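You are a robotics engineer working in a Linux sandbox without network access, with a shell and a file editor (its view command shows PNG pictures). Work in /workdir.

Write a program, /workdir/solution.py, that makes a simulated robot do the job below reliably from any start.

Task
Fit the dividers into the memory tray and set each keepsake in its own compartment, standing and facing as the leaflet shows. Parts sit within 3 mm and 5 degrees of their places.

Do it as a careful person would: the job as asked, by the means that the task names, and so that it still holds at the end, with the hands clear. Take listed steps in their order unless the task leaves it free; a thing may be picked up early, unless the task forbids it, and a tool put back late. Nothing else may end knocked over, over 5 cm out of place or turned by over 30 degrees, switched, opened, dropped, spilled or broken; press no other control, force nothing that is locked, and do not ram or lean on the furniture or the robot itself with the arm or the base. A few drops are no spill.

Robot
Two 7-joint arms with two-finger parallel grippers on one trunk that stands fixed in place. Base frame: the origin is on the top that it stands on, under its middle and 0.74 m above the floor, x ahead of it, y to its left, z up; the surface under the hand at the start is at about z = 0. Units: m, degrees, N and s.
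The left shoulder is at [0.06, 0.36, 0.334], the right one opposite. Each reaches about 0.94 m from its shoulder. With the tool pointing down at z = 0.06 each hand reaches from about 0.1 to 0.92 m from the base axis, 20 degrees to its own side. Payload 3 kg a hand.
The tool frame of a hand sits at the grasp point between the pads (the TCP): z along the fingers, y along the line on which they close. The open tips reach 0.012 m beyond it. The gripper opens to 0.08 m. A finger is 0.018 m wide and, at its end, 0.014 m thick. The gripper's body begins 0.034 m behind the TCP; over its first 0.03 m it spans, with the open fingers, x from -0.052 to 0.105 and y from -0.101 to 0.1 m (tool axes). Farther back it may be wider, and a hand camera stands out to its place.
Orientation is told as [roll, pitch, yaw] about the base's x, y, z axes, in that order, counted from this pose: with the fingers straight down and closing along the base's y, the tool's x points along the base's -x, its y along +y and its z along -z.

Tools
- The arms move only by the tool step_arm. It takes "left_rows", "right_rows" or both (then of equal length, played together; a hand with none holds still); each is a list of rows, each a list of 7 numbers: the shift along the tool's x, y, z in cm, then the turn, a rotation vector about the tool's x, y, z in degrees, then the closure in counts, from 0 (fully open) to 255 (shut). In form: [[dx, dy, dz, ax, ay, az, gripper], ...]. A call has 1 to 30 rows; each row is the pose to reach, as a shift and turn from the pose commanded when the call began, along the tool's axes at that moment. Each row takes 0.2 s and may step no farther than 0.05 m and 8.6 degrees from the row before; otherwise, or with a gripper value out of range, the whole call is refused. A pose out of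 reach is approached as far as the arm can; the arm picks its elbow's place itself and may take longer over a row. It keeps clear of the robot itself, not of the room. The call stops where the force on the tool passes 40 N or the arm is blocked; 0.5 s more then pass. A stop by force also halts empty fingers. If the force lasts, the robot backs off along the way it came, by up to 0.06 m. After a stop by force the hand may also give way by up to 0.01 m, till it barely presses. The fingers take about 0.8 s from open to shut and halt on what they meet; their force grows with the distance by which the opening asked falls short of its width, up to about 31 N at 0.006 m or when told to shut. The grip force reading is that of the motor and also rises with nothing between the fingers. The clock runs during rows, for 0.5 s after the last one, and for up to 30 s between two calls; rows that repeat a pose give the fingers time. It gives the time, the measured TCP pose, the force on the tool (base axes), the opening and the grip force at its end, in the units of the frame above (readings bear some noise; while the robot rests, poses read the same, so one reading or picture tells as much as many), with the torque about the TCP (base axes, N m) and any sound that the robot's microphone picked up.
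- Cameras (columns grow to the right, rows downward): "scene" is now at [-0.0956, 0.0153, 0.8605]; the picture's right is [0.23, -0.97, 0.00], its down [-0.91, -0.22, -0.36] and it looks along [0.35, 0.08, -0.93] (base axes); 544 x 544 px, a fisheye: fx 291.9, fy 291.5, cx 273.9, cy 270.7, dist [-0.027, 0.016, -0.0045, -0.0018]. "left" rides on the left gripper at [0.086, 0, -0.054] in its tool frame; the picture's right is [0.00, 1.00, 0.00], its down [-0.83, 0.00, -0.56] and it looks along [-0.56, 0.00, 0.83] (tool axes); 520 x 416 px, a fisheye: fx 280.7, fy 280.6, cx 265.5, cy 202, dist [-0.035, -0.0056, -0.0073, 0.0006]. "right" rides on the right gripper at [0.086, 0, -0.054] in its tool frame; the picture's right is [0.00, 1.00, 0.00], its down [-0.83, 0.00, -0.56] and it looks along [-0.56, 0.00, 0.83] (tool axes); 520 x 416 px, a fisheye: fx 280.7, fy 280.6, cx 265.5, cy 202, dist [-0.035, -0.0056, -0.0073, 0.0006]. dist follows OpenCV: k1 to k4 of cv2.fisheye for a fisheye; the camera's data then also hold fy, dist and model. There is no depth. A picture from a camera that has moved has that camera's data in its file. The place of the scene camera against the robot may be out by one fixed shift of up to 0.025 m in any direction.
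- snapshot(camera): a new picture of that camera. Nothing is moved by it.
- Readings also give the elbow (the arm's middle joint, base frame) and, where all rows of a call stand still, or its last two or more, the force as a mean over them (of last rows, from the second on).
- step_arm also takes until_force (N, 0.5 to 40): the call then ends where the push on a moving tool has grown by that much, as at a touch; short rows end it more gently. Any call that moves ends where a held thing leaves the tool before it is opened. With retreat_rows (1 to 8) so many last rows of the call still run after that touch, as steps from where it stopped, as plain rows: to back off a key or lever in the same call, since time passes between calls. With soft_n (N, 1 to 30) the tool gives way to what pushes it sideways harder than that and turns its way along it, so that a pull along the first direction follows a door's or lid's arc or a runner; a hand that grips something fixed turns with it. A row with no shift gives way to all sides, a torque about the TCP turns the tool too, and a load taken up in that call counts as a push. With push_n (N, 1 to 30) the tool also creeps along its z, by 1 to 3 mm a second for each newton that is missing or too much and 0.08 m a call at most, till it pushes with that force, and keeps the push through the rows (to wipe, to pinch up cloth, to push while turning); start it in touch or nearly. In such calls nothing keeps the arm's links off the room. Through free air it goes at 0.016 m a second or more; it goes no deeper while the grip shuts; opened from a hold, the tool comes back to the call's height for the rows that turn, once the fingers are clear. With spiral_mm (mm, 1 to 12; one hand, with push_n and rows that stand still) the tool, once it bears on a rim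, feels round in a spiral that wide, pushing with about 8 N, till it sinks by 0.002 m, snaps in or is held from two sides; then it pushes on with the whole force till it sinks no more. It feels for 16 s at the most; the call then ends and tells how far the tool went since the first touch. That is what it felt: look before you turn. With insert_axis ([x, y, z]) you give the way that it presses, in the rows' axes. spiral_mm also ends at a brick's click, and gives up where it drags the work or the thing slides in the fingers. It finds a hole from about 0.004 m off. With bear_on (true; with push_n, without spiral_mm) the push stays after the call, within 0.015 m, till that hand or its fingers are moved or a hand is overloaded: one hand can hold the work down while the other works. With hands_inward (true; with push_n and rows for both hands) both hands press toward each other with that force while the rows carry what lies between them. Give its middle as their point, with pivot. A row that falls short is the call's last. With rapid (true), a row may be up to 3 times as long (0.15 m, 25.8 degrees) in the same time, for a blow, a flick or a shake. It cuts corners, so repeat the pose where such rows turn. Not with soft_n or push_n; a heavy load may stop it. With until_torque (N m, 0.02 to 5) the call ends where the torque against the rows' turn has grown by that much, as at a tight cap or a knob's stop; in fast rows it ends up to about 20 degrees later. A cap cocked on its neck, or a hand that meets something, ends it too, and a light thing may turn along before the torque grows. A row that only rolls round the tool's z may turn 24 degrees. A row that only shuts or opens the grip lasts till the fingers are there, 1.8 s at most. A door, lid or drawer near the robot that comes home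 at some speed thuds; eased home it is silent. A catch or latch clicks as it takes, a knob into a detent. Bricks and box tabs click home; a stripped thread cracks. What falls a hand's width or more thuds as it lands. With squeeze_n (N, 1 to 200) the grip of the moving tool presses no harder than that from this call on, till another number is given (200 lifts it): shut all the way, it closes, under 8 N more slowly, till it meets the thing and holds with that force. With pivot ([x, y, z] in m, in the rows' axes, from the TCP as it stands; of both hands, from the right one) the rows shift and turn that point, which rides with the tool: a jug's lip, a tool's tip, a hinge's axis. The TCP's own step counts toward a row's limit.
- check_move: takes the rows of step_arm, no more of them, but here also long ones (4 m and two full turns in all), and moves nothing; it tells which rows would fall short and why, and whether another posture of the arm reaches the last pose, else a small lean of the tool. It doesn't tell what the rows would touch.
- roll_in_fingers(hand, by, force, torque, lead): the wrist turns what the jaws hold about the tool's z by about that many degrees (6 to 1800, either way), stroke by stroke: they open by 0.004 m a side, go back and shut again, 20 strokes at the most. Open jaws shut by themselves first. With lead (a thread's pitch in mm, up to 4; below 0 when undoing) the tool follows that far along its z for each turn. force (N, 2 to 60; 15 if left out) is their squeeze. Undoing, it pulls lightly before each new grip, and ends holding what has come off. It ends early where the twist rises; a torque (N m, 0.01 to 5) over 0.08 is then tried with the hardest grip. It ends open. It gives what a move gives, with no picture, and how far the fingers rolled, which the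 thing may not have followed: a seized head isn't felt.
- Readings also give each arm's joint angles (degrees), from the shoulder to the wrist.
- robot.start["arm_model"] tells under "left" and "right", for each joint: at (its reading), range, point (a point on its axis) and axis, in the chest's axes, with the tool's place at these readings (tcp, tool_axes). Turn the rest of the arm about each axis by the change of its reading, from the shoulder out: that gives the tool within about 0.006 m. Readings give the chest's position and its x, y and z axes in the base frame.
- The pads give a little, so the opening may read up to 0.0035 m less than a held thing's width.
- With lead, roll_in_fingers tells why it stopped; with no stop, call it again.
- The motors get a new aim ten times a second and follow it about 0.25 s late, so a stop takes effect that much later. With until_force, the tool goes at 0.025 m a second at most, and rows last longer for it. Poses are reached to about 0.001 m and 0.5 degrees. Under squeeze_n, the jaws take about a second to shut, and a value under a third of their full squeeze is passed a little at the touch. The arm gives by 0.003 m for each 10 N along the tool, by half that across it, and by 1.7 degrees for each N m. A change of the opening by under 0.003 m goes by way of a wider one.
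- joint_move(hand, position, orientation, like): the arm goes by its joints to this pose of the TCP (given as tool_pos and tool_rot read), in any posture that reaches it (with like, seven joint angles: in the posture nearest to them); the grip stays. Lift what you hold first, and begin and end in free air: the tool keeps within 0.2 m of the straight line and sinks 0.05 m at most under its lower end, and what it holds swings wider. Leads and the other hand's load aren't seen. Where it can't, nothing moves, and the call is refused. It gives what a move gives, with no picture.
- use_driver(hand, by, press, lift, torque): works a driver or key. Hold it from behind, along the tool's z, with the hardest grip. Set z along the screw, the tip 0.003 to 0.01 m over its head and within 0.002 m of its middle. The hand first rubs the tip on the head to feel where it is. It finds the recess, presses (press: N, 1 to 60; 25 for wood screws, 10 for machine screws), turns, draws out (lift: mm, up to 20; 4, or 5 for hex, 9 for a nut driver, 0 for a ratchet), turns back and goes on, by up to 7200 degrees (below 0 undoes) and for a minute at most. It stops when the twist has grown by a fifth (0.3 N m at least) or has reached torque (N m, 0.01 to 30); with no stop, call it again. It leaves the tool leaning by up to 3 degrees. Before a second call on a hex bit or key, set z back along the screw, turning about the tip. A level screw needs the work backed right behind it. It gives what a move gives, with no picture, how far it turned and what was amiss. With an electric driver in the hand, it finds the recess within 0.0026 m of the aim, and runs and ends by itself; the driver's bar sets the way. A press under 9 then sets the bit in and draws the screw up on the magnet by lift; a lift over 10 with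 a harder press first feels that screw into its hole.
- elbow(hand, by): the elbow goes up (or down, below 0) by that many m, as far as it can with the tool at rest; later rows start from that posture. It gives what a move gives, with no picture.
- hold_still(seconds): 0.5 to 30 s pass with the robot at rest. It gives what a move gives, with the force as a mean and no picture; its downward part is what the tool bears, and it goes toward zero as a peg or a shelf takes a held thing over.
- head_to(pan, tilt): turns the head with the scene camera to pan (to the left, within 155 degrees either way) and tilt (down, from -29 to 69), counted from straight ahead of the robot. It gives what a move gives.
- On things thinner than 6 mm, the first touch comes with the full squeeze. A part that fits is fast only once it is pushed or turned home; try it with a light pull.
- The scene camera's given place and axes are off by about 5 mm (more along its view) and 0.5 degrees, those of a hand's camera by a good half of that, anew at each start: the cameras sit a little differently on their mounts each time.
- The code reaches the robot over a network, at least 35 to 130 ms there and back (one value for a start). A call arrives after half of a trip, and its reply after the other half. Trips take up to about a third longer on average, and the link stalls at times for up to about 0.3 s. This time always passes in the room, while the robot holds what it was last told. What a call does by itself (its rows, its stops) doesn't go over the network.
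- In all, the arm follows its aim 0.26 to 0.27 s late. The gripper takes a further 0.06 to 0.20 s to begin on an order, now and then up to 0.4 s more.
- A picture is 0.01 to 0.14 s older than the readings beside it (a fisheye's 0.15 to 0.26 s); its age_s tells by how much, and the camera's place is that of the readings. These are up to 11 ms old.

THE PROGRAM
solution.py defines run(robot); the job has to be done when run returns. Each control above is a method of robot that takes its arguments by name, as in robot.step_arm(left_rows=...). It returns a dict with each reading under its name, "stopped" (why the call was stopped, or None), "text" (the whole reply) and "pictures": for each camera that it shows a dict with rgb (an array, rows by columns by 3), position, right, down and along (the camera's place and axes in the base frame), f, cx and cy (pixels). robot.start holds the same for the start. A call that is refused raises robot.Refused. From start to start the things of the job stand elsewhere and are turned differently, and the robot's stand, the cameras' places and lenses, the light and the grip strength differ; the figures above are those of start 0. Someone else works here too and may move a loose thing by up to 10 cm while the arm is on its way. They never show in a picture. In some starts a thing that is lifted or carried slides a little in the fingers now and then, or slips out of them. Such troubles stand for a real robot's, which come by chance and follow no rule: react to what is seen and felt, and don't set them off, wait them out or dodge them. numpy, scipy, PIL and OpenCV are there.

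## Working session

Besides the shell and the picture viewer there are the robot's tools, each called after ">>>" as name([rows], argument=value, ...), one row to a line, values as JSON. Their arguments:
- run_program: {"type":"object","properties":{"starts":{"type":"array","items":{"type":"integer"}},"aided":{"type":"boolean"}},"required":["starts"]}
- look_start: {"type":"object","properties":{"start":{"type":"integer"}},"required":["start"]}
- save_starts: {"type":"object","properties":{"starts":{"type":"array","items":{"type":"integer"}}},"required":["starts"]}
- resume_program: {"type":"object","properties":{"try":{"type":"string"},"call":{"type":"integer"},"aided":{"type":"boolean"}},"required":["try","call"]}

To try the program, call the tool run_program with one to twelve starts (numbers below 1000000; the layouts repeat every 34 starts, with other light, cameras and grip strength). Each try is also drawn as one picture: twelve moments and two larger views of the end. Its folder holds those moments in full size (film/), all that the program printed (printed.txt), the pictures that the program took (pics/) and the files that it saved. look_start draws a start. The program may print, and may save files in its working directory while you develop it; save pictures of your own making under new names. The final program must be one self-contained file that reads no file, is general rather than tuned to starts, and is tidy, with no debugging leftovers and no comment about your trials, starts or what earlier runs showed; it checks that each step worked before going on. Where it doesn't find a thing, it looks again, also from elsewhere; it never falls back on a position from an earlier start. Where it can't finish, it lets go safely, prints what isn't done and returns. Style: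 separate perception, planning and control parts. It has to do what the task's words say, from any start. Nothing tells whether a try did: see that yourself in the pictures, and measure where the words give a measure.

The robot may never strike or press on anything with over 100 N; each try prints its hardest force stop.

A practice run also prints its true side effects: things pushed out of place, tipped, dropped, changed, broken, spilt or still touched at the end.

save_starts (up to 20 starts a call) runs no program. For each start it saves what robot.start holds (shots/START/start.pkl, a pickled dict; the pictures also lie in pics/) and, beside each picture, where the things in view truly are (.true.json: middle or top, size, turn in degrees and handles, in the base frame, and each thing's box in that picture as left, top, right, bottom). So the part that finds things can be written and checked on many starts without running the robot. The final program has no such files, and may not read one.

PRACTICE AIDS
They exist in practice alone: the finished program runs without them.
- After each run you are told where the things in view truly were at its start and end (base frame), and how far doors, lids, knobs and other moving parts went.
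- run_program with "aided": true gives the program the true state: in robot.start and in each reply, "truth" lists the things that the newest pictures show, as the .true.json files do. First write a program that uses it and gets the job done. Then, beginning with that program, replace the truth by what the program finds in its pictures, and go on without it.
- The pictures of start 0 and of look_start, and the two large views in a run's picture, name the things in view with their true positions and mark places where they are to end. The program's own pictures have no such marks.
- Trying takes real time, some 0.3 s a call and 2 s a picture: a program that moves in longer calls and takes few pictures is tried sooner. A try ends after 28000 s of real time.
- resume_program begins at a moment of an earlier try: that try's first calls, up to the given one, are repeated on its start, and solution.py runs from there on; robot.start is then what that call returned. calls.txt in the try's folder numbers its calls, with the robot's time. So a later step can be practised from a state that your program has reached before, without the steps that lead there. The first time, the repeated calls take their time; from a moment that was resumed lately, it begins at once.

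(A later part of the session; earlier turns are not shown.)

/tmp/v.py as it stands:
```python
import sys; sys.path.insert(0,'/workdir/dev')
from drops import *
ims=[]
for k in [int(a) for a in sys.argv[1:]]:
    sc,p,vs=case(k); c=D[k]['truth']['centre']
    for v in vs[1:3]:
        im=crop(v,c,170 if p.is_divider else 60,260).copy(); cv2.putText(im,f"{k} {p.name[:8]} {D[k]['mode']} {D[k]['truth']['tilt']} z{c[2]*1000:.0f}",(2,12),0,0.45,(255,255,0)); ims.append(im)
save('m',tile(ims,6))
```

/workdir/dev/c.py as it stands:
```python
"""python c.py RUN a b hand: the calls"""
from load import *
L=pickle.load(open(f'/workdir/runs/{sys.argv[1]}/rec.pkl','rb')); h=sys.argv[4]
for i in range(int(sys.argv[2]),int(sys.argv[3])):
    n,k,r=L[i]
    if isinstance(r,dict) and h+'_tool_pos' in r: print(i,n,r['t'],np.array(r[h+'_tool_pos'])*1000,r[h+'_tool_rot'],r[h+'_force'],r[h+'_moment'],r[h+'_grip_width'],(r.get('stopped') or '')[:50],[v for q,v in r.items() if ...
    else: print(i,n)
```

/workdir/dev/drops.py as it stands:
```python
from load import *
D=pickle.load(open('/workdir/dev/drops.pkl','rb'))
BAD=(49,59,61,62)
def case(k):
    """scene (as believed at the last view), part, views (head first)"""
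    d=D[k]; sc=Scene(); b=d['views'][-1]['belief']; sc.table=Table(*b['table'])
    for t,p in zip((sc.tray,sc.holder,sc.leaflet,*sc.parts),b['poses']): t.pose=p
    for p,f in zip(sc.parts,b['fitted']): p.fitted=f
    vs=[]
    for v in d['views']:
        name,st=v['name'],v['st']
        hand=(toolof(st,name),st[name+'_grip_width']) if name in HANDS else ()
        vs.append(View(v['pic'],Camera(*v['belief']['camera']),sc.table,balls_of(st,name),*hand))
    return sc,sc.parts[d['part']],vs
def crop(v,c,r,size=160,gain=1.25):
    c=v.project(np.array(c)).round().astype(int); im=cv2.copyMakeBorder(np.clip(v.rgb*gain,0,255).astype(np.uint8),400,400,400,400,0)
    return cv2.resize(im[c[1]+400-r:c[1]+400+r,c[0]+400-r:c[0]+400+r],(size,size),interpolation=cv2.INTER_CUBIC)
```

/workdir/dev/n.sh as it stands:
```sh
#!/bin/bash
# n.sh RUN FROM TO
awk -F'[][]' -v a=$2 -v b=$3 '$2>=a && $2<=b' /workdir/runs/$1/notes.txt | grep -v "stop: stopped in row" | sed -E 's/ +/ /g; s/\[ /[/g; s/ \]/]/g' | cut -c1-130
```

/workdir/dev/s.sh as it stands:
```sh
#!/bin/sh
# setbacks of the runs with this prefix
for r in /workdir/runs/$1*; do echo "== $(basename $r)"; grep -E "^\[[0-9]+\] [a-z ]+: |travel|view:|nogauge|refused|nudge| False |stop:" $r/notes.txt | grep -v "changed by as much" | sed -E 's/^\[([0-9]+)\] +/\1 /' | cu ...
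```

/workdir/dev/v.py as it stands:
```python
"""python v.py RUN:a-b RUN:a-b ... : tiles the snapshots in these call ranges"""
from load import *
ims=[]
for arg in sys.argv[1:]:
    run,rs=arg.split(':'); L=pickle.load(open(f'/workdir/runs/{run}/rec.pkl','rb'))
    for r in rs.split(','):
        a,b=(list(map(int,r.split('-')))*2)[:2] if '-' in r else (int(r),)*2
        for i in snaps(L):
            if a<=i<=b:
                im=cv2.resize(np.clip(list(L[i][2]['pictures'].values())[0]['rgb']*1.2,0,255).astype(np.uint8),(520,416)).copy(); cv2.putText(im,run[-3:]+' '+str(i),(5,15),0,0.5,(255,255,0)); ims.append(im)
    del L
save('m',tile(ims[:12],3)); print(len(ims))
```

>>> run_program(starts=[211,213,214,215,216,218,219,220,221,222,224,225])

```text
start 211: the program ran to its end; ended at 1242 s after 827 calls; force stops 0; side effects: none; picture: runs/033_start211/film.png
truly, at the start (base frame, m): memory tray middle [0.305, 0.181, 0.017], turned -177.0 degrees; long divider middle [0.4, 0.52, 0.018], turned -67.0 degrees; long divider middle [0.439, 0.536, 0.018], turned -67.0 degrees; short divider middle [0.284, 0.471, 0.018], turned -67.0 degrees; short divider middle [0.322, 0.487, 0.018], turned -67.0 degrees; short divider middle [0.361, 0.503, 0.018], turned -67.0 degrees; beach photo block middle [0.292, -0.337, 0.009], turned 120.0 degrees; yellow star middle [0.405, -0.023, 0.008], turned -91.0 degrees; toy lighthouse middle [0.379, -0.294, 0.023], turned -149.0 degrees; toy boat middle [0.532, 0.028, 0.015], turned -148.0 degrees; brass compass middle [0.532, 0.144, 0.008], turned -122.0 degrees; heart keepsake middle [0.262, 0.014, 0.008], turned 37.0 degrees; toy beach hut middle [0.475, -0.131, 0.017], turned -122.0 degrees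; sand bottle middle [0.246, -0.047, 0.021], turned 99.0 degrees; sunset photo block middle [0.181, -0.019, 0.009], turned -36.0 degrees; toy pail middle [0.221, -0.183, 0.014], turned 177.0 degrees
truly, at the end (base frame, m): memory tray middle [0.308, 0.182, 0.017], turned -177.0 degrees; long divider middle [0.309, 0.151, 0.022], turned -177.0 degrees; long divider middle [0.306, 0.213, 0.022], turned -177.0 degrees; short divider middle [0.369, 0.186, 0.022], turned -87.0 degrees; short divider middle [0.308, 0.182, 0.022], turned -87.0 degrees; short divider middle [0.246, 0.179, 0.022], turned 93.0 degrees; beach photo block middle [0.404, 0.126, 0.018], turned -177.0 degrees; yellow star middle [0.283, 0.118, 0.018], turned -105.0 degrees; toy lighthouse middle [0.217, 0.115, 0.033], turned -55.0 degrees; toy boat middle [0.401, 0.188, 0.025], turned -178.0 degrees; brass compass middle [0.339, 0.184, 0.018], turned -87.0 degrees; heart keepsake middle [0.276, 0.18, 0.018], turned -177.0 degrees; toy beach hut middle [0.215, 0.177, 0.026], turned 3.0 degrees; sand bottle middle [0.397, 0.25, 0.03], turned 57.0 degrees; sunset photo block middle [0.335, 0.246, 0.018], turned -177.0 degrees; toy pail middle [0.273, 0.241, 0.023], turned 152.0 degrees
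[827] All parts are in their places. | real 883 {'head_to': 0, 'joint_move': 185, 'snapshot': 153, 'step_arm': 363, 'check_move': 10, 'hold_still': 21}

start 213: the program ran to its end; ended at 1219 s after 894 calls; force stops 0; side effects: none; picture: runs/033_start213/film.png
truly, at the start (base frame, m): memory tray middle [0.252, 0.116, 0.017], turned -161.0 degrees; long divider middle [0.395, 0.412, 0.018], turned -94.0 degrees; long divider middle [0.437, 0.408, 0.018], turned -94.0 degrees; short divider middle [0.269, 0.421, 0.018], turned -94.0 degrees; short divider middle [0.311, 0.418, 0.018], turned -94.0 degrees; short divider middle [0.353, 0.415, 0.018], turned -94.0 degrees; beach photo block middle [0.102, -0.209, 0.009], turned 172.0 degrees; yellow star middle [0.499, -0.22, 0.008], turned 18.0 degrees; toy lighthouse middle [0.084, -0.095, 0.023], turned 154.0 degrees; toy boat middle [0.326, -0.184, 0.015], turned 53.0 degrees; brass compass middle [0.469, -0.095, 0.008], turned -148.0 degrees; heart keepsake middle [0.232, -0.133, 0.008], turned -90.0 degrees; toy beach hut middle [0.398, -0.097, 0.017], turned 38.0 degrees; sand bottle middle [0.426, -0.296, 0.021], turned -176.0 degrees; sunset photo block middle [0.297, -0.076, 0.009], turned 90.0 degrees; toy pail middle [0.514, -0.021, 0.014], turned 160.0 degrees
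truly, at the end (base frame, m): memory tray middle [0.25, 0.123, 0.017], turned -162.0 degrees; long divider middle [0.24, 0.152, 0.022], turned 18.0 degrees; long divider middle [0.259, 0.093, 0.022], turned -162.0 degrees; short divider middle [0.309, 0.142, 0.022], turned 108.0 degrees; short divider middle [0.25, 0.123, 0.022], turned -72.0 degrees; short divider middle [0.191, 0.103, 0.022], turned -72.0 degrees; beach photo block middle [0.357, 0.093, 0.018], turned -162.0 degrees; yellow star middle [0.239, 0.056, 0.018], turned 54.0 degrees; toy lighthouse middle [0.18, 0.035, 0.033], turned 172.0 degrees; toy boat middle [0.337, 0.152, 0.025], turned 18.0 degrees; brass compass middle [0.28, 0.132, 0.018], turned -72.0 degrees; heart keepsake middle [0.22, 0.113, 0.018], turned -162.0 degrees; toy beach hut middle [0.16, 0.093, 0.026], turned 18.0 degrees; sand bottle middle [0.32, 0.21, 0.03], turned -145.0 degrees; sunset photo block middle [0.261, 0.192, 0.018], turned -162.0 degrees; toy pail middle [0.201, 0.172, 0.023], turned -91.0 degrees
[894] All parts are in their places. | real 893 {'head_to': 1, 'joint_move': 150, 'snapshot': 159, 'step_arm': 417, 'check_move': 8, 'hold_still': 28}

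start 214: the program ran to its end; ended at 1045 s after 736 calls; force stops 0; side effects: none; picture: runs/033_start214/film.png
truly, at the start (base frame, m): memory tray middle [0.336, -0.09, 0.017], turned -90.0 degrees; long divider middle [0.25, 0.204, 0.018], turned -62.0 degrees; long divider middle [0.287, 0.223, 0.018], turned -62.0 degrees; short divider middle [0.138, 0.145, 0.018], turned -62.0 degrees; short divider middle [0.176, 0.164, 0.018], turned -62.0 degrees; short divider middle [0.213, 0.184, 0.018], turned -62.0 degrees; beach photo block middle [0.14, -0.203, 0.009], turned -163.0 degrees; yellow star middle [0.178, -0.339, 0.008], turned -100.0 degrees; toy lighthouse middle [0.508, -0.011, 0.023], turned 90.0 degrees; toy boat middle [0.337, -0.459, 0.015], turned -133.0 degrees; brass compass middle [0.223, -0.44, 0.008], turned -170.0 degrees; heart keepsake middle [0.296, -0.273, 0.008], turned 7.0 degrees; toy beach hut middle [0.496, -0.262, 0.017], turned 101.0 degrees; sand bottle middle [0.501, -0.131, 0.021], turned -74.0 degrees; sunset photo block middle [0.407, -0.391, 0.009], turned 95.0 degrees; toy pail middle [0.339, -0.551, 0.014], turned -32.0 degrees
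truly, at the end (base frame, m): memory tray middle [0.334, -0.088, 0.017], turned -89.0 degrees; long divider middle [0.303, -0.088, 0.022], turned -89.0 degrees; long divider middle [0.365, -0.087, 0.022], turned -89.0 degrees; short divider middle [0.334, -0.026, 0.022], turned 0.0 degrees; short divider middle [0.334, -0.088, 0.022], turned 1.0 degrees; short divider middle [0.335, -0.15, 0.022], turned 0.0 degrees; beach photo block middle [0.396, 0.007, 0.018], turned -88.0 degrees; yellow star middle [0.398, -0.116, 0.018], turned -89.0 degrees; toy lighthouse middle [0.398, -0.181, 0.033], turned 45.0 degrees; toy boat middle [0.334, 0.005, 0.025], turned 92.0 degrees; brass compass middle [0.332, -0.058, 0.018], turned -179.0 degrees; heart keepsake middle [0.335, -0.119, 0.018], turned -89.0 degrees; toy beach hut middle [0.335, -0.182, 0.026], turned 90.0 degrees; sand bottle middle [0.27, 0.005, 0.03], turned -118.0 degrees; sunset photo block middle [0.271, -0.058, 0.018], turned -90.0 degrees; toy pail middle [0.272, -0.119, 0.023], turned -42.0 degrees
[736] All parts are in their places. | real 782 {'head_to': 1, 'joint_move': 150, 'snapshot': 143, 'step_arm': 351, 'check_move': 7, 'hold_still': 20}

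start 215: the program ran to its end; ended at 1107 s after 778 calls; force stops 0; side effects: none; picture: runs/033_start215/film.png
truly, at the start (base frame, m): memory tray middle [0.326, 0.191, 0.017], turned -82.0 degrees; long divider middle [0.467, 0.506, 0.018], turned -73.0 degrees; long divider middle [0.508, 0.518, 0.018], turned -73.0 degrees; short divider middle [0.347, 0.47, 0.018], turned -73.0 degrees; short divider middle [0.387, 0.482, 0.018], turned -73.0 degrees; short divider middle [0.427, 0.494, 0.018], turned -73.0 degrees; beach photo block middle [0.369, -0.11, 0.009], turned -34.0 degrees; yellow star middle [0.527, 0.16, 0.008], turned 61.0 degrees; toy lighthouse middle [0.488, 0.299, 0.023], turned 112.0 degrees; toy boat middle [0.522, -0.148, 0.015], turned -54.0 degrees; brass compass middle [0.422, -0.028, 0.008], turned 35.0 degrees; heart keepsake middle [0.156, 0.214, 0.008], turned -151.0 degrees; toy beach hut middle [0.221, -0.263, 0.017], turned 172.0 degrees; sand bottle middle [0.055, 0.131, 0.021], turned 35.0 degrees; toy pail middle [0.268, -0.01, 0.014], turned 36.0 degrees; tray leaflet middle [0.667, 0.241, 0.133], turned -89.0 degrees
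truly, at the end (base frame, m): memory tray middle [0.325, 0.192, 0.017], turned -82.0 degrees; long divider middle [0.356, 0.196, 0.022], turned -82.0 degrees; long divider middle [0.294, 0.187, 0.022], turned -82.0 degrees; short divider middle [0.316, 0.253, 0.022], turned 8.0 degrees; short divider middle [0.325, 0.191, 0.022], turned -172.0 degrees; short divider middle [0.334, 0.13, 0.022], turned -172.0 degrees; beach photo block middle [0.373, 0.292, 0.018], turned -82.0 degrees; yellow star middle [0.389, 0.169, 0.018], turned 134.0 degrees; toy lighthouse middle [0.399, 0.109, 0.033], turned 122.0 degrees; toy boat middle [0.312, 0.283, 0.025], turned -82.0 degrees; brass compass middle [0.32, 0.222, 0.018], turned 98.0 degrees; heart keepsake middle [0.329, 0.161, 0.018], turned -81.0 degrees; toy beach hut middle [0.339, 0.099, 0.026], turned -82.0 degrees; sand bottle middle [0.249, 0.276, 0.03], turned -96.0 degrees; sunset photo block middle [0.259, 0.214, 0.018], turned -82.0 degrees; toy pail middle [0.267, 0.152, 0.023], turned 9.0 degrees
[778] All parts are in their places. | real 858 {'head_to': 0, 'joint_move': 187, 'snapshot': 156, 'step_arm': 353, 'check_move': 8, 'hold_still': 18}

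start 216: the program ran to its end; ended at 1028 s after 714 calls; force stops 0; side effects: none; picture: runs/033_start216/film.png
truly, at the start (base frame, m): memory tray middle [0.383, 0.209, 0.017], turned -7.0 degrees; long divider middle [0.358, 0.519, 0.018], turned -110.0 degrees; long divider middle [0.398, 0.505, 0.018], turned -110.0 degrees; short divider middle [0.239, 0.561, 0.018], turned -110.0 degrees; short divider middle [0.279, 0.547, 0.018], turned -110.0 degrees; short divider middle [0.319, 0.533, 0.018], turned -110.0 degrees; beach photo block middle [0.443, -0.143, 0.009], turned 171.0 degrees; yellow star middle [0.16, -0.082, 0.008], turned -78.0 degrees; toy lighthouse middle [0.369, 0.008, 0.023], turned 1.0 degrees; toy boat middle [0.271, -0.168, 0.015], turned 160.0 degrees; brass compass middle [0.19, 0.261, 0.008], turned -42.0 degrees; heart keepsake middle [0.206, 0.033, 0.008], turned -34.0 degrees; toy beach hut middle [0.55, -0.004, 0.017], turned 23.0 degrees; sand bottle middle [0.194, 0.114, 0.021], turned 30.0 degrees; sunset photo block middle [0.367, -0.083, 0.009], turned 177.0 degrees; toy pail middle [0.042, 0.12, 0.014], turned 69.0 degrees
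truly, at the end (base frame, m): memory tray middle [0.38, 0.202, 0.017], turned -7.0 degrees; long divider middle [0.376, 0.171, 0.022], turned 173.0 degrees; long divider middle [0.384, 0.233, 0.022], turned 173.0 degrees; short divider middle [0.319, 0.21, 0.022], turned 83.0 degrees; short divider middle [0.38, 0.202, 0.022], turned -97.0 degrees; short divider middle [0.442, 0.195, 0.022], turned -97.0 degrees; beach photo block middle [0.294, 0.274, 0.018], turned -7.0 degrees; yellow star middle [0.418, 0.262, 0.018], turned -7.0 degrees; toy lighthouse middle [0.479, 0.252, 0.033], turned -5.0 degrees; toy boat middle [0.288, 0.212, 0.025], turned 175.0 degrees; brass compass middle [0.349, 0.205, 0.018], turned -97.0 degrees; heart keepsake middle [0.41, 0.199, 0.018], turned -6.0 degrees; toy beach hut middle [0.473, 0.191, 0.026], turned -7.0 degrees; sand bottle middle [0.281, 0.152, 0.03], turned -1.0 degrees; sunset photo block middle [0.342, 0.143, 0.018], turned -6.0 degrees; toy pail middle [0.403, 0.135, 0.023], turned -6.0 degrees
[714] All parts are in their places. | real 778 {'head_to': 0, 'joint_move': 131, 'snapshot': 128, 'step_arm': 375, 'check_move': 7, 'hold_still': 26}

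start 218: the program ran to its end; ended at 945 s after 688 calls; force stops 0; side effects: none; picture: runs/033_start218/film.png
truly, at the start (base frame, m): memory tray middle [0.395, 0.119, 0.017], turned -170.0 degrees; long divider middle [0.413, 0.46, 0.018], turned -78.0 degrees; long divider middle [0.454, 0.469, 0.018], turned -78.0 degrees; short divider middle [0.29, 0.433, 0.018], turned -78.0 degrees; short divider middle [0.331, 0.442, 0.018], turned -78.0 degrees; short divider middle [0.372, 0.451, 0.018], turned -78.0 degrees; beach photo block middle [0.211, -0.123, 0.009], turned -97.0 degrees; yellow star middle [0.194, 0.056, 0.008], turned -86.0 degrees; toy lighthouse middle [0.4, -0.251, 0.023], turned 121.0 degrees; toy boat middle [0.106, 0.018, 0.015], turned -93.0 degrees; brass compass middle [0.373, -0.191, 0.008], turned -65.0 degrees; heart keepsake middle [0.063, -0.068, 0.008], turned -159.0 degrees; toy beach hut middle [0.504, -0.139, 0.017], turned 5.0 degrees; sand bottle middle [0.296, -0.07, 0.021], turned -176.0 degrees; sunset photo block middle [0.432, -0.05, 0.009], turned 127.0 degrees; toy pail middle [0.444, -0.347, 0.014], turned 129.0 degrees
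truly, at the end (base frame, m): memory tray middle [0.396, 0.121, 0.017], turned -170.0 degrees; long divider middle [0.402, 0.09, 0.022], turned -169.0 degrees; long divider middle [0.39, 0.151, 0.022], turned -169.0 degrees; short divider middle [0.457, 0.132, 0.022], turned -80.0 degrees; short divider middle [0.396, 0.121, 0.022], turned -80.0 degrees; short divider middle [0.335, 0.109, 0.022], turned -79.0 degrees; beach photo block middle [0.498, 0.076, 0.018], turned -169.0 degrees; yellow star middle [0.376, 0.053, 0.018], turned -170.0 degrees; toy lighthouse middle [0.316, 0.043, 0.033], turned 86.0 degrees; toy boat middle [0.488, 0.138, 0.025], turned 11.0 degrees; brass compass middle [0.427, 0.127, 0.018], turned -80.0 degrees; heart keepsake middle [0.366, 0.115, 0.018], turned -170.0 degrees; toy beach hut middle [0.304, 0.104, 0.026], turned 10.0 degrees; sand bottle middle [0.476, 0.198, 0.03], turned -165.0 degrees; sunset photo block middle [0.414, 0.188, 0.018], turned -170.0 degrees; toy pail middle [0.353, 0.175, 0.023], turned -129.0 degrees
[688] All parts are in their places. | real 745 {'head_to': 0, 'joint_move': 136, 'snapshot': 140, 'step_arm': 320, 'check_move': 11, 'hold_still': 19}

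start 219: the program ran to its end; ended at 1010 s after 708 calls; force stops 0; side effects: none; picture: runs/033_start219/film.png
truly, at the start (base frame, m): memory tray middle [0.355, 0.216, 0.017], turned -90.0 degrees; long divider middle [0.315, 0.524, 0.018], turned -121.0 degrees; long divider middle [0.351, 0.502, 0.018], turned -121.0 degrees; short divider middle [0.207, 0.588, 0.018], turned -121.0 degrees; short divider middle [0.243, 0.566, 0.018], turned -121.0 degrees; short divider middle [0.279, 0.545, 0.018], turned -121.0 degrees; beach photo block middle [0.225, -0.086, 0.009], turned -34.0 degrees; yellow star middle [0.104, 0.021, 0.008], turned -141.0 degrees; toy lighthouse middle [0.507, 0.065, 0.023], turned 106.0 degrees; toy boat middle [0.087, 0.092, 0.015], turned -65.0 degrees; brass compass middle [0.326, -0.013, 0.008], turned -48.0 degrees; heart keepsake middle [0.28, -0.165, 0.008], turned 61.0 degrees; toy beach hut middle [0.395, -0.059, 0.017], turned 126.0 degrees; sand bottle middle [0.205, 0.059, 0.021], turned -136.0 degrees; sunset photo block middle [0.417, -0.174, 0.009], turned -81.0 degrees; toy pail middle [0.581, 0.044, 0.014], turned -136.0 degrees
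truly, at the end (base frame, m): memory tray middle [0.349, 0.216, 0.017], turned -91.0 degrees; long divider middle [0.319, 0.216, 0.022], turned 89.0 degrees; long divider middle [0.381, 0.215, 0.022], turned -91.0 degrees; short divider middle [0.351, 0.278, 0.022], turned 179.0 degrees; short divider middle [0.35, 0.216, 0.022], turned 179.0 degrees; short divider middle [0.349, 0.154, 0.022], turned 179.0 degrees; beach photo block middle [0.412, 0.308, 0.018], turned -91.0 degrees; yellow star middle [0.41, 0.183, 0.018], turned -163.0 degrees; toy lighthouse middle [0.41, 0.123, 0.033], turned 82.0 degrees; toy boat middle [0.351, 0.31, 0.025], turned -92.0 degrees; brass compass middle [0.35, 0.247, 0.018], turned -2.0 degrees; heart keepsake middle [0.349, 0.185, 0.018], turned -91.0 degrees; toy beach hut middle [0.346, 0.123, 0.026], turned 88.0 degrees; sand bottle middle [0.287, 0.309, 0.03], turned -92.0 degrees; sunset photo block middle [0.288, 0.249, 0.018], turned -91.0 degrees; toy pail middle [0.286, 0.186, 0.023], turned -35.0 degrees
[708] All parts are in their places. | real 762 {'head_to': 0, 'joint_move': 146, 'snapshot': 146, 'step_arm': 335, 'check_move': 8, 'hold_still': 19}

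start 220: the program ran to its end; ended at 1203 s after 837 calls; force stops 0; side effects: none; picture: runs/033_start220/film.png
truly, at the start (base frame, m): memory tray middle [0.286, -0.24, 0.017], turned -90.0 degrees; long divider middle [0.231, 0.073, 0.018], turned -71.0 degrees; long divider middle [0.27, 0.086, 0.018], turned -71.0 degrees; short divider middle [0.111, 0.032, 0.018], turned -71.0 degrees; short divider middle [0.151, 0.046, 0.018], turned -71.0 degrees; short divider middle [0.191, 0.059, 0.018], turned -71.0 degrees; beach photo block middle [0.324, -0.656, 0.009], turned -72.0 degrees; yellow star middle [0.183, -0.517, 0.008], turned 72.0 degrees; toy lighthouse middle [0.359, -0.056, 0.023], turned 65.0 degrees; toy boat middle [0.032, -0.625, 0.015], turned -62.0 degrees; brass compass middle [0.14, -0.444, 0.008], turned 92.0 degrees; heart keepsake middle [0.107, -0.556, 0.008], turned 101.0 degrees; toy beach hut middle [0.118, -0.184, 0.017], turned 113.0 degrees; sand bottle middle [0.226, -0.612, 0.021], turned -61.0 degrees; sunset photo block middle [0.432, -0.388, 0.009], turned -1.0 degrees; toy pail middle [0.362, -0.485, 0.014], turned -112.0 degrees
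truly, at the end (base frame, m): memory tray middle [0.284, -0.241, 0.017], turned -90.0 degrees; long divider middle [0.253, -0.241, 0.022], turned -90.0 degrees; long divider middle [0.316, -0.241, 0.022], turned -90.0 degrees; short divider middle [0.285, -0.179, 0.022], turned 180.0 degrees; short divider middle [0.284, -0.241, 0.022], turned 0.0 degrees; short divider middle [0.284, -0.303, 0.022], turned 0.0 degrees; beach photo block middle [0.346, -0.149, 0.018], turned -90.0 degrees; yellow star middle [0.345, -0.274, 0.018], turned 126.0 degrees; toy lighthouse middle [0.347, -0.334, 0.033], turned 40.0 degrees; toy boat middle [0.284, -0.148, 0.025], turned 90.0 degrees; brass compass middle [0.285, -0.21, 0.018], turned -180.0 degrees; heart keepsake middle [0.284, -0.272, 0.018], turned -90.0 degrees; toy beach hut middle [0.284, -0.334, 0.026], turned 91.0 degrees; sand bottle middle [0.223, -0.148, 0.03], turned 16.0 degrees; sunset photo block middle [0.223, -0.209, 0.018], turned -88.0 degrees; toy pail middle [0.222, -0.272, 0.023], turned -23.0 degrees
[837] All parts are in their places. | real 888 {'head_to': 0, 'joint_move': 218, 'snapshot': 148, 'step_arm': 354, 'check_move': 8, 'hold_still': 19}

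start 221: the program ran to its end; ended at 1106 s after 777 calls; force stops 0; side effects: none; picture: runs/033_start221/film.png
truly, at the start (base frame, m): memory tray middle [0.337, 0.156, 0.017], turned -87.0 degrees; long divider middle [0.467, 0.48, 0.018], turned -84.0 degrees; long divider middle [0.509, 0.485, 0.018], turned -84.0 degrees; short divider middle [0.342, 0.467, 0.018], turned -84.0 degrees; short divider middle [0.384, 0.471, 0.018], turned -84.0 degrees; short divider middle [0.425, 0.476, 0.018], turned -84.0 degrees; beach photo block middle [0.343, -0.104, 0.009], turned 13.0 degrees; yellow star middle [0.332, -0.178, 0.008], turned 41.0 degrees; toy lighthouse middle [0.464, -0.181, 0.023], turned -129.0 degrees; toy boat middle [0.178, -0.114, 0.015], turned -84.0 degrees; brass compass middle [0.507, 0.165, 0.008], turned -99.0 degrees; heart keepsake middle [0.315, -0.038, 0.008], turned 118.0 degrees; toy beach hut middle [0.261, -0.179, 0.017], turned 16.0 degrees; sand bottle middle [0.343, -0.248, 0.021], turned -24.0 degrees; sunset photo block middle [0.53, 0.082, 0.009], turned -55.0 degrees; toy pail middle [0.129, -0.053, 0.014], turned 101.0 degrees
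truly, at the end (base frame, m): memory tray middle [0.336, 0.159, 0.017], turned -87.0 degrees; long divider middle [0.367, 0.161, 0.022], turned -87.0 degrees; long divider middle [0.306, 0.158, 0.022], turned -87.0 degrees; short divider middle [0.333, 0.221, 0.022], turned 3.0 degrees; short divider middle [0.337, 0.159, 0.022], turned -177.0 degrees; short divider middle [0.34, 0.097, 0.022], turned -177.0 degrees; beach photo block middle [0.394, 0.255, 0.018], turned -87.0 degrees; yellow star middle [0.397, 0.132, 0.018], turned 57.0 degrees; toy lighthouse middle [0.402, 0.069, 0.033], turned -126.0 degrees; toy boat middle [0.332, 0.253, 0.025], turned 93.0 degrees; brass compass middle [0.333, 0.191, 0.018], turned -87.0 degrees; heart keepsake middle [0.337, 0.129, 0.018], turned -87.0 degrees; toy beach hut middle [0.342, 0.067, 0.026], turned 93.0 degrees; sand bottle middle [0.269, 0.25, 0.03], turned -67.0 degrees; sunset photo block middle [0.274, 0.187, 0.018], turned -87.0 degrees; toy pail middle [0.277, 0.124, 0.023], turned 55.0 degrees
[777] All parts are in their places. | real 850 {'head_to': 1, 'joint_move': 140, 'snapshot': 147, 'step_arm': 411, 'check_move': 9, 'hold_still': 30}

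start 222: the program ran to its end; ended at 950 s after 708 calls; force stops 0; side effects: none; picture: runs/033_start222/film.png
truly, at the start (base frame, m): memory tray middle [0.331, 0.011, 0.017], turned -91.0 degrees; long divider middle [0.352, 0.362, 0.018], turned -57.0 degrees; long divider middle [0.387, 0.384, 0.018], turned -57.0 degrees; short divider middle [0.247, 0.293, 0.018], turned -57.0 degrees; short divider middle [0.282, 0.316, 0.018], turned -57.0 degrees; short divider middle [0.317, 0.339, 0.018], turned -57.0 degrees; beach photo block middle [0.236, -0.382, 0.009], turned -42.0 degrees; yellow star middle [0.511, 0.053, 0.008], turned -109.0 degrees; toy lighthouse middle [0.477, -0.188, 0.023], turned -168.0 degrees; toy boat middle [0.173, -0.147, 0.015], turned -73.0 degrees; brass compass middle [0.55, -0.304, 0.008], turned 171.0 degrees; heart keepsake middle [0.262, -0.188, 0.008], turned -169.0 degrees; toy beach hut middle [0.18, 0.082, 0.017], turned 119.0 degrees; sand bottle middle [0.495, -0.064, 0.021], turned 111.0 degrees; sunset photo block middle [0.301, -0.347, 0.009], turned -3.0 degrees; toy pail middle [0.361, -0.374, 0.014], turned 53.0 degrees
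truly, at the end (base frame, m): memory tray middle [0.329, 0.012, 0.017], turned -91.0 degrees; long divider middle [0.299, 0.012, 0.022], turned -91.0 degrees; long divider middle [0.36, 0.011, 0.022], turned -91.0 degrees; short divider middle [0.33, 0.073, 0.022], turned -1.0 degrees; short divider middle [0.329, 0.011, 0.022], turned -1.0 degrees; short divider middle [0.328, -0.051, 0.022], turned -1.0 degrees; beach photo block middle [0.393, 0.105, 0.018], turned -91.0 degrees; yellow star middle [0.391, -0.022, 0.018], turned -163.0 degrees; toy lighthouse middle [0.389, -0.082, 0.033], turned -148.0 degrees; toy boat middle [0.331, 0.105, 0.025], turned -91.0 degrees; brass compass middle [0.33, 0.043, 0.018], turned 179.0 degrees; heart keepsake middle [0.329, -0.018, 0.018], turned -90.0 degrees; toy beach hut middle [0.328, -0.081, 0.026], turned 90.0 degrees; sand bottle middle [0.268, 0.107, 0.03], turned 110.0 degrees; sunset photo block middle [0.267, 0.044, 0.018], turned -91.0 degrees; toy pail middle [0.266, -0.017, 0.023], turned 51.0 degrees
[708] All parts are in their places. | real 740 {'head_to': 1, 'joint_move': 133, 'snapshot': 148, 'step_arm': 328, 'check_move': 6, 'hold_still': 19}

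start 224: the program ran to its end; ended at 982 s after 670 calls; force stops 0; side effects: none; picture: runs/033_start224/film.png
truly, at the start (base frame, m): memory tray middle [0.31, 0.162, 0.017], turned 179.0 degrees; long divider middle [0.41, 0.481, 0.018], turned -104.0 degrees; long divider middle [0.451, 0.471, 0.018], turned -104.0 degrees; short divider middle [0.288, 0.511, 0.018], turned -104.0 degrees; short divider middle [0.329, 0.501, 0.018], turned -104.0 degrees; short divider middle [0.369, 0.491, 0.018], turned -104.0 degrees; beach photo block middle [0.318, -0.173, 0.009], turned -27.0 degrees; yellow star middle [0.113, 0.175, 0.008], turned 7.0 degrees; toy lighthouse middle [0.513, 0.099, 0.023], turned 3.0 degrees; toy boat middle [0.429, 0.016, 0.015], turned 112.0 degrees; brass compass middle [0.246, -0.042, 0.008], turned -63.0 degrees; heart keepsake middle [0.584, -0.073, 0.008], turned -82.0 degrees; toy beach hut middle [0.328, -0.271, 0.017], turned -5.0 degrees; sand bottle middle [0.234, 0.024, 0.021], turned 77.0 degrees; sunset photo block middle [0.399, -0.137, 0.009], turned -124.0 degrees; toy pail middle [0.225, -0.214, 0.014], turned -33.0 degrees
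truly, at the end (base frame, m): memory tray middle [0.309, 0.163, 0.017], turned 179.0 degrees; long divider middle [0.31, 0.194, 0.022], turned 179.0 degrees; long divider middle [0.308, 0.132, 0.022], turned 179.0 degrees; short divider middle [0.371, 0.162, 0.022], turned 89.0 degrees; short divider middle [0.309, 0.163, 0.022], turned 89.0 degrees; short divider middle [0.247, 0.164, 0.022], turned 89.0 degrees; beach photo block middle [0.401, 0.099, 0.018], turned 179.0 degrees; yellow star middle [0.278, 0.104, 0.018], turned -38.0 degrees; toy lighthouse middle [0.214, 0.103, 0.033], turned 47.0 degrees; toy boat middle [0.402, 0.162, 0.025], turned -179.0 degrees; brass compass middle [0.339, 0.163, 0.018], turned -91.0 degrees; heart keepsake middle [0.278, 0.162, 0.018], turned 178.0 degrees; toy beach hut middle [0.215, 0.164, 0.026], turned -1.0 degrees; sand bottle middle [0.403, 0.223, 0.03], turned 51.0 degrees; sunset photo block middle [0.341, 0.224, 0.018], turned 179.0 degrees; toy pail middle [0.279, 0.225, 0.023], turned -30.0 degrees
[670] All parts are in their places. | real 751 {'head_to': 1, 'joint_move': 144, 'snapshot': 134, 'step_arm': 339, 'check_move': 9, 'hold_still': 21}

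start 225: the program ran to its end; ended at 939 s after 691 calls; force stops 0; side effects: none; picture: runs/033_start225/film.png
truly, at the start (base frame, m): memory tray middle [0.278, 0.126, 0.017], turned -175.0 degrees; long divider middle [0.4, 0.431, 0.018], turned -66.0 degrees; long divider middle [0.439, 0.448, 0.018], turned -66.0 degrees; short divider middle [0.285, 0.381, 0.018], turned -66.0 degrees; short divider middle [0.323, 0.398, 0.018], turned -66.0 degrees; short divider middle [0.362, 0.415, 0.018], turned -66.0 degrees; beach photo block middle [0.507, -0.034, 0.009], turned -54.0 degrees; yellow star middle [0.279, -0.087, 0.008], turned -179.0 degrees; toy lighthouse middle [0.466, 0.027, 0.023], turned 2.0 degrees; toy boat middle [0.378, -0.042, 0.015], turned 163.0 degrees; brass compass middle [0.474, -0.198, 0.008], turned 56.0 degrees; heart keepsake middle [0.338, -0.309, 0.008], turned 155.0 degrees; toy beach hut middle [0.153, -0.161, 0.017], turned -66.0 degrees; sand bottle middle [0.502, 0.168, 0.021], turned 142.0 degrees; sunset photo block middle [0.382, -0.188, 0.009], turned -164.0 degrees; toy pail middle [0.586, -0.185, 0.014], turned 43.0 degrees
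truly, at the end (base frame, m): memory tray middle [0.279, 0.129, 0.017], turned -175.0 degrees; long divider middle [0.282, 0.098, 0.022], turned -175.0 degrees; long divider middle [0.276, 0.16, 0.022], turned -175.0 degrees; short divider middle [0.341, 0.135, 0.022], turned -85.0 degrees; short divider middle [0.279, 0.129, 0.022], turned -85.0 degrees; short divider middle [0.217, 0.123, 0.022], turned -85.0 degrees; beach photo block middle [0.377, 0.075, 0.018], turned -175.0 degrees; yellow star middle [0.254, 0.064, 0.018], turned -175.0 degrees; toy lighthouse middle [0.192, 0.06, 0.033], turned 52.0 degrees; toy boat middle [0.372, 0.138, 0.025], turned -176.0 degrees; brass compass middle [0.31, 0.132, 0.018], turned 95.0 degrees; heart keepsake middle [0.248, 0.126, 0.018], turned -174.0 degrees; toy beach hut middle [0.186, 0.12, 0.026], turned -174.0 degrees; sand bottle middle [0.366, 0.2, 0.03], turned 168.0 degrees; sunset photo block middle [0.304, 0.195, 0.018], turned -175.0 degrees; toy pail middle [0.243, 0.187, 0.023], turned 114.0 degrees
[691] All parts are in their places. | real 742 {'head_to': 0, 'joint_move': 131, 'snapshot': 155, 'step_arm': 311, 'check_move': 8, 'hold_still': 17}
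```

```bash
cd /workdir && cat > dev/chk.py <<'EOF'
"""stdin: start, then x y yaw (mm, deg) of tray, 2 long, 3 short, and the ten keepsakes in the order of the reply"""
import sys, numpy as np
N=[('beach',-1.5,1,360),('star',.5,1,72),('light',1.5,1,0),('boat',-1.5,0,180),('compass',-.5,0,90),('heart',.5,0,360),('hut',1.5,0,180),('bottle',-1.5,-1,0),('sunset',-.5,-1,360),('pail',.5,-1,0)]
w=lambda a,p:(a+p/2)%p-p/2
R=lambda a:np.array([[np.cos(np.radians(a)),-np.sin(np.radians(a))],[np.sin(np.radians(a)),np.cos(np.radians(a))]])
allv=[]
for line in sys.stdin:
    if not line.strip(): continue
    s,*v=line.replace(',',' ').split(); v=np.array(v,float).reshape(16,3)
    c=np.mean([v[0,:2],v[1:3,:2].mean(0),v[3:6,:2].mean(0)],0)
    yaw=v[0,2]+np.mean(w(v[:6,2]-v[0,2],90))
    d=(v[1:6,:2]-c)@R(yaw); ideal=np.round(d/31)*31
    yaw+=0.5*np.degrees((ideal[:,0]*d[:,1]-ideal[:,1]*d[:,0]).sum()/(ideal**2).sum())
    div=np.linalg.norm((v[1:6,:2]-c)@R(yaw)-ideal,axis=1).max(); assert len({tuple(i) for i in ideal})==5
    e=[]
    for (n,x,y,p),q in zip(N,v[6:]):
        at=q[:2]-(R(q[2])@[0,1.9] if n=='star' else 0)
        e.append((np.linalg.norm((at-c)@R(yaw)-[62*x,62*y]),abs(w(q[2]-yaw,p)) if p else 0,n))
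    allv.append([a for a,_,_ in e]); m=max(e); t=max(e,key=lambda a:a[1])
    print(s,'OK ' if m[0]<3 and t[1]<5 and div<3 else 'BAD',f'dividers {div:.1f} mm; worst shift {m[0]:.1f} ({m[2]}); worst turn {t[1]:.1f} ({t[2]})')
print('mean',dict(zip([n[0] for n in N],np.mean(allv,0).round(1).tolist())))
EOF
python dev/chk.py <<'EOF'
211 308 182 -177, 309 151 -177, 306 213 -177, 369 186 -87, 308 182 -87, 246 179 93, 404 126 -177, 283 118 -105, 217 115 0, 401 188 -178, 339 184 -87, 276 180 -177, 215 177 3, 397 250 0, 335 246 -177, 273 241 0
213 250 123 -162, 240 152 18, 259 93 -162, 309 142 108, 250 123 -72, 191 103 -72, 357 93 -162, 239 56 54, 180 35 0, 337 152 18, 280 132 -72, 220 113 -162, 160 93 18, 320 210 0, 261 192 -162, 201 172 0
214 334 -88 -89, 303 -88 -89, 365 -87 -89, 334 -26 0, 334 -88 1, 335 -150 0, 396 7 -88, 398 -116 -89, 398 -181 0, 334 5 92, 332 -58 -179, 335 -119 -89, 335 -182 90, 270 5 0, 271 -58 -90, 272 -119 0
215 325 192 -82, 356 196 -82, 294 187 -82, 316 253 8, 325 191 -172, 334 130 -172, 373 292 -82, 389 169 134, 399 109 0, 312 283 -82, 320 222 98, 329 161 -81, 339 99 -82, 249 276 0, 259 214 -82, 267 152 0
216 380 202 -7, 376 171 173, 384 233 173, 319 210 83, 380 202 -97, 442 195 -97, 294 274 -7, 418 262 -7, 479 252 0, 288 212 175, 349 205 -97, 410 199 -6, 473 191 -7, 281 152 0, 342 143 -6, 403 135 0
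218 396 121 -170, 402 90 -169, 390 151 -169, 457 132 -80, 396 121 -80, 335 109 -79, 498 76 -169, 376 53 -170, 316 43 0, 488 138 11, 427 127 -80, 366 115 -170, 304 104 10, 476 198 0, 414 188 -170, 353 175 0
219 349 216 -91, 319 216 89, 381 215 -91, 351 278 179, 350 216 179, 349 154 179, 412 308 -91, 410 183 -163, 410 123 0, 351 310 -92, 350 247 -2, 349 185 -91, 346 123 88, 287 309 0, 288 249 -91, 286 186 0
220 284 -241 -90, 253 -241 -90, 316 -241 -90, 285 -179 180, 284 -241 0, 284 -303 0, 346 -149 -90, 345 -274 126, 347 -334 0, 284 -148 90, 285 -210 -180, 284 -272 -90, 284 -334 91, 223 -148 0, 223 -209 -88, 222 -272 0
221 336 159 -87, 367 161 -87, 306 158 -87, 333 221 3, 337 159 -177, 340 97 -177, 394 255 -87, 397 132 57, 402 69 0, 332 253 93, 333 191 -87, 337 129 -87, 342 67 93, 269 250 0, 274 187 -87, 277 124 0
222 329 12 -91, 299 12 -91, 360 11 -91, 330 73 -1, 329 11 -1, 328 -51 -1, 393 105 -91, 391 -22 -163, 389 -82 0, 331 105 -91, 330 43 179, 329 -18 -90, 328 -81 90, 268 107 0, 267 44 -91, 266 -17 0
224 309 163 179, 310 194 179, 308 132 179, 371 162 89, 309 163 89, 247 164 89, 401 99 179, 278 104 -38, 214 103 0, 402 162 -179, 339 163 -91, 278 162 178, 215 164 -1, 403 223 0, 341 224 179, 279 225 0
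225 279 129 -175, 282 98 -175, 276 160 -175, 341 135 -85, 279 129 -85, 217 123 -85, 377 75 -175, 254 64 -175, 192 60 0, 372 138 -176, 310 132 95, 248 126 -174, 186 120 -174, 366 200 0, 304 195 -175, 243 187 0
EOF
dev/s.sh 033 100 20 | grep -vE "nudge|lies otherwise"
```

```text
211 OK  dividers 0.8 mm; worst shift 1.4 (pail); worst turn 1.1 (boat)
213 OK  dividers 0.5 mm; worst shift 1.7 (hut); worst turn 0.1 (beach)
214 OK  dividers 0.6 mm; worst shift 2.2 (star); worst turn 1.4 (beach)
215 OK  dividers 0.6 mm; worst shift 1.8 (bottle); worst turn 0.8 (heart)
216 OK  dividers 0.6 mm; worst shift 1.8 (pail); worst turn 2.0 (boat)
218 OK  dividers 0.4 mm; worst shift 1.5 (star); worst turn 0.6 (hut)
219 OK  dividers 0.5 mm; worst shift 2.4 (bottle); worst turn 1.0 (boat)
220 OK  dividers 0.7 mm; worst shift 1.0 (light); worst turn 2.2 (sunset)
221 OK  dividers 0.8 mm; worst shift 1.9 (compass); worst turn 0.1 (beach)
222 OK  dividers 0.8 mm; worst shift 1.6 (bottle); worst turn 1.0 (heart)
224 OK  dividers 0.4 mm; worst shift 1.6 (heart); worst turn 2.1 (boat)
225 OK  dividers 0.4 mm; worst shift 1.5 (star); worst turn 1.3 (boat)
mean {'beach': 1.0, 'star': 1.2, 'light': 1.0, 'boat': 0.9, 'compass': 0.9, 'heart': 0.7, 'hut': 0.9, 'bottle': 1.1, 'sunset': 1.0, 'pail': 1.0}
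== 033_start211
255 short divider: it slipped out of the fingers
272 short divider left -0.1 False 23 [83. -5.  9.] 0 0 118
298 short divider: the other hand didn't get round it
331 short divider left -1.7 False 6 [-83.   0.   6.] 0 0 176
496 stop: stopped in row 3 (right hand): the held thing left the tool; the commanded pose is now the
498 boat: it slipped out of the fingers
== 033_start213
591 stop: stopped (right hand): the held thing left the tool; the commanded pose is now the measured
593 travel: it slipped out of the fingers
593 beach hut: it slipped out of the fingers
607 beach hut right 8.8 False 28 [13. -0. 32.] 0 56 7
== 033_start214
308 beach photo: the arm can't reach there
336 star left 8.1 False 35 [-5.  2. 19.] 35 35 0
== 033_start215
472 stop: stopped in row 4 (right hand): the held thing left the tool; the commanded pose is now the
474 compass: it slipped out of the fingers
521 heart: the arm can't reach there
633 sunset photo right 6.7 False 44 [-6.  0. 19.] 42 42 0
670 sunset photo: it slipped out of the fingers
== 033_start216
464 joint_move refused [  94.    18.8  -60.7  148.5 -142.1  -27.1   12.1] [  88.   16.  -48.  139. -
465 travel: the right arm didn't get where it was sent
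483 joint_move refused [  67.4   29.     0.8  112.6   -0.5   38.7 -104.9] [ 66.  34.  12. 108. -11. 
== 033_start218
388 boat right 5.6 False 29 [ 3. -3. 19.] 29 29 0
== 033_start219
== 033_start220
456 compass right 12.3 False 36 [ 5.  5. 22.] 56 56 0
499 stop: stopped (left hand): the held thing left the tool; the commanded pose is now the measured 
501 travel: it slipped out of the fingers
501 compass: it slipped out of the fingers
514 compass left 3.9 False 36 [ 2.  0. 19.] 0 13 0
== 033_start221
440 joint_move refused [  7.9  18.7  67.7 150.9 140.3 -27.5  14.8] [ 20.  11.  57. 130. 128.  12. -1
== 033_start222
== 033_start224
== 033_start225
474 beach hut: it isn't where it was
491 joint_move refused [ 74.2  -7.1 -46.   54.9   1.2 130.1  -0.9] [ 54.  -2. -20.  72.  49.  85.  -
493 joint_move refused [ 75.7  -3.  -40.4  72.2  47.6  84.    0. ] [34.  3.  6. 89. 97. 40.  0.]
510 joint_move refused [ -9.5  17.3  73.1 152.4 141.9 -26.7 -12.3] [  3.   9.  62. 132. 130.  12. -4
```

```bash
cd /workdir && for s in 219 214; do grep "error" runs/033_start$s/notes.txt | tail -10 | sed -E 's/ +/ /g' | cut -c1-70 | tr '\n' ';' ; echo; done; dev/n.sh 033_start211 255 345 | cut -c1-110; dev/n.sh 033_start214 296 312; dev/n.sh 033_start215 512 526
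```

```text
[677] error beach photo [ 0.3 -0.4 0. ] [ 0. 0. -0.1] 0.94 0.94;[680] error star [-0.7 -0.9 0. ] [ 0. 0. -0.5] 0.9 0.9;[683] error lighthouse [-0.6 0.6 0. ] [0. 0. 0.] 0.84 0.84;[686] error boat [-1.1 -0.1 0. ] [ 0. 0. -1.9] 0.78 0.78;[689] error compass [0.5 0.2 0. ] [ 0. 0. -0.5] 0.92 0.92;[692] error heart [-0. 0. 0.] [ 0. 0. -1.] 0.82 0.82;[695] error beach hut [-0.2 -1. 0. ] [ 0. 0. -1.2] 0.92 0.92;[698] error sand bottle [ 0.6 -1.4 0. ] [ 0. 0. -0.] 0.85 0.85;[701] error sunset photo [-0. 0. 0.] [ 0. 0. -0.3] 0.93 0.93;[704] error pail [-0.5 0.7 0. ] [ 0. 0. -0.] 0.81 0.81;
[704] error beach photo [-1.5 1.2 0. ] [0. 0. 1.1] 0.83 0.83;[707] error star [-1.7 0.2 0. ] [0. 0. 0.4] 0.87 0.87;[710] error lighthouse [0.4 1.5 0. ] [0. 0. 0.] 0.82 0.82;[714] error boat [-0. 1.3 0. ] [0. 0. 2.7] 0.87 0.87;[717] error compass [ 0.7 -1.7 0. ] [0. 0. 0.3] 0.87 0.87;[720] error heart [0.7 0.4 0. ] [0. 0. 1.6] 0.71 0.71;[723] error beach hut [1.2 0.3 0. ] [ 0. 0. -0.5] 0.88 0.88;[726] error sand bottle [-0.7 -1. 0. ] [0. 0. 0.] 0.88 0.88;[729] error sunset photo [ 0.4 -0.4 0. ] [ 0. 0. -0.3] 0.88 0.88;[732] error pail [-0.1 -0.5 0. ] [ 0. 0. -0.] 0.96 0.96;
[255] short divider: it slipped out of the fingers
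[258] track holder [359.2 498.9] 112.8 [0.008 0.0043]
[262] suspects [(326, 555, 2.2)]
[272] locate short divider [335.8 524.3 15.3] 112 tilt 118 c2.2 v1.00 e0.81 s-1.1 4
[272] short divider left -0.1 False 23 [83. -5. 9.] 0 0 118
[275] see short divider [345.1 528.7 20.9] 112.03 c2.1 v1.00 e0.80
[282] gripped 0.0035 0.0231 [0.3 -1.1 3.5]
[284] pass left -118 [83. -5. 9.] [-8. 0. 23.] 0 6.4
[298] short divider: the other hand didn't get round it
[317] track holder [359.7 498.8] 112.6 [0.0005 0.1886]
[321] suspects [(299, -120, 2.4)]
[331] locate short divider [301.1 -121.7 13.1] 0 tilt 176 c4.4 v0.90 e0.88 s-0.9 4
[331] short divider left -1.7 False 6 [-83. 0. 6.] 0 0 176
[335] see short divider [298.5 -120.6 25.1] -0.26 c4.6 v1.00 e0.83
[342] gripped 0.0032 0.0056 [-0.5 -0.3 1.1]
[344] pass left 176 [-83. 0. 6.] [-6. 0. 23.] 15 6.5
[302] tray [334.6 -87.9] -89.58 0.82
[302] error short divider [-0. 0.2 0.] [0. 0. -0.] 0.98 0.95
[302] beach photo left 5.7 True 34 [0. 0. 19.] 0 0 0
[307] see beach photo [140.2 -203.2 0.] -162.71 c2.7 v1.00 e0.89
[308] beach photo: the arm can't reach there
[309] beach photo left 5.9 True 44 [0. 0. 19.] 0 0 0
[312] see beach photo [140.3 -202.7 0.] -162.57 c3.3 v1.00 e0.92
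[515] tray [323.9 190.8] -81.74 0.86
[515] error compass [0.8 0.2 0.] [0. 0. 0.2] 0.78 0.78
[515] heart right 5.4 True 33 [3. 4. 19.] 0 0 0
[520] see heart [156.1 213.8 0.] -151.34 c1.5 v1.00 e0.90
[521] heart: the arm can't reach there
[522] heart right 5.3 True 33 [3. 4. 19.] 0 0 0
```

```bash
cd /workdir/dev && python c.py 033_start211 290 299 right | cut -c1-170; python v.py 033_start211:275-300,344-362
```

```text
290 joint_move 500.0 [ 522.3 -182.4  284.3] [61.0, 6.0, 63.4] [-0.7, -0.5, -0.2] [0.02, 0.02, 0.03] 0.0088  []
291 joint_move 501.5 [520.3 -51.1 250.5] [89.9, 0.3, 60.0] [0.5, 0.5, -0.5] [-0.01, 0.02, 0.0] 0.0088  []
292 step_arm 503.7 [520.5 -49.6 250.4] [90.0, 0.0, 60.1] [-0.4, -0.1, 0.8] [-0.01, 0.02, 0.03] 0.0397  []
293 check_move
294 snapshot
295 step_arm 507.7 [455.3 -12.6 249.9] [90.0, 0.0, 60.0] [0.3, -0.2, 0.1] [0.0, 0.01, 0.01] 0.0397  []
296 step_arm 508.9 [455.3 -12.6 249.9] [90.0, 0.0, 60.0] [0.9, -1.0, 0.4] [-0.03, -0.01, -0.02] 0.0  []
297 step_arm 510.6 [455.3 -12.6 249.9] [90.0, 0.0, 60.0] [0.4, 0.5, 0.7] [-0.01, -0.01, 0.01] 0.0399  []
298 step_arm 512.3 [519.6 -50.3 251.6] [90.0, 0.0, 60.0] [0.0, 0.2, 0.5] [-0.02, 0.0, 0.0] 0.0399  []
4
```

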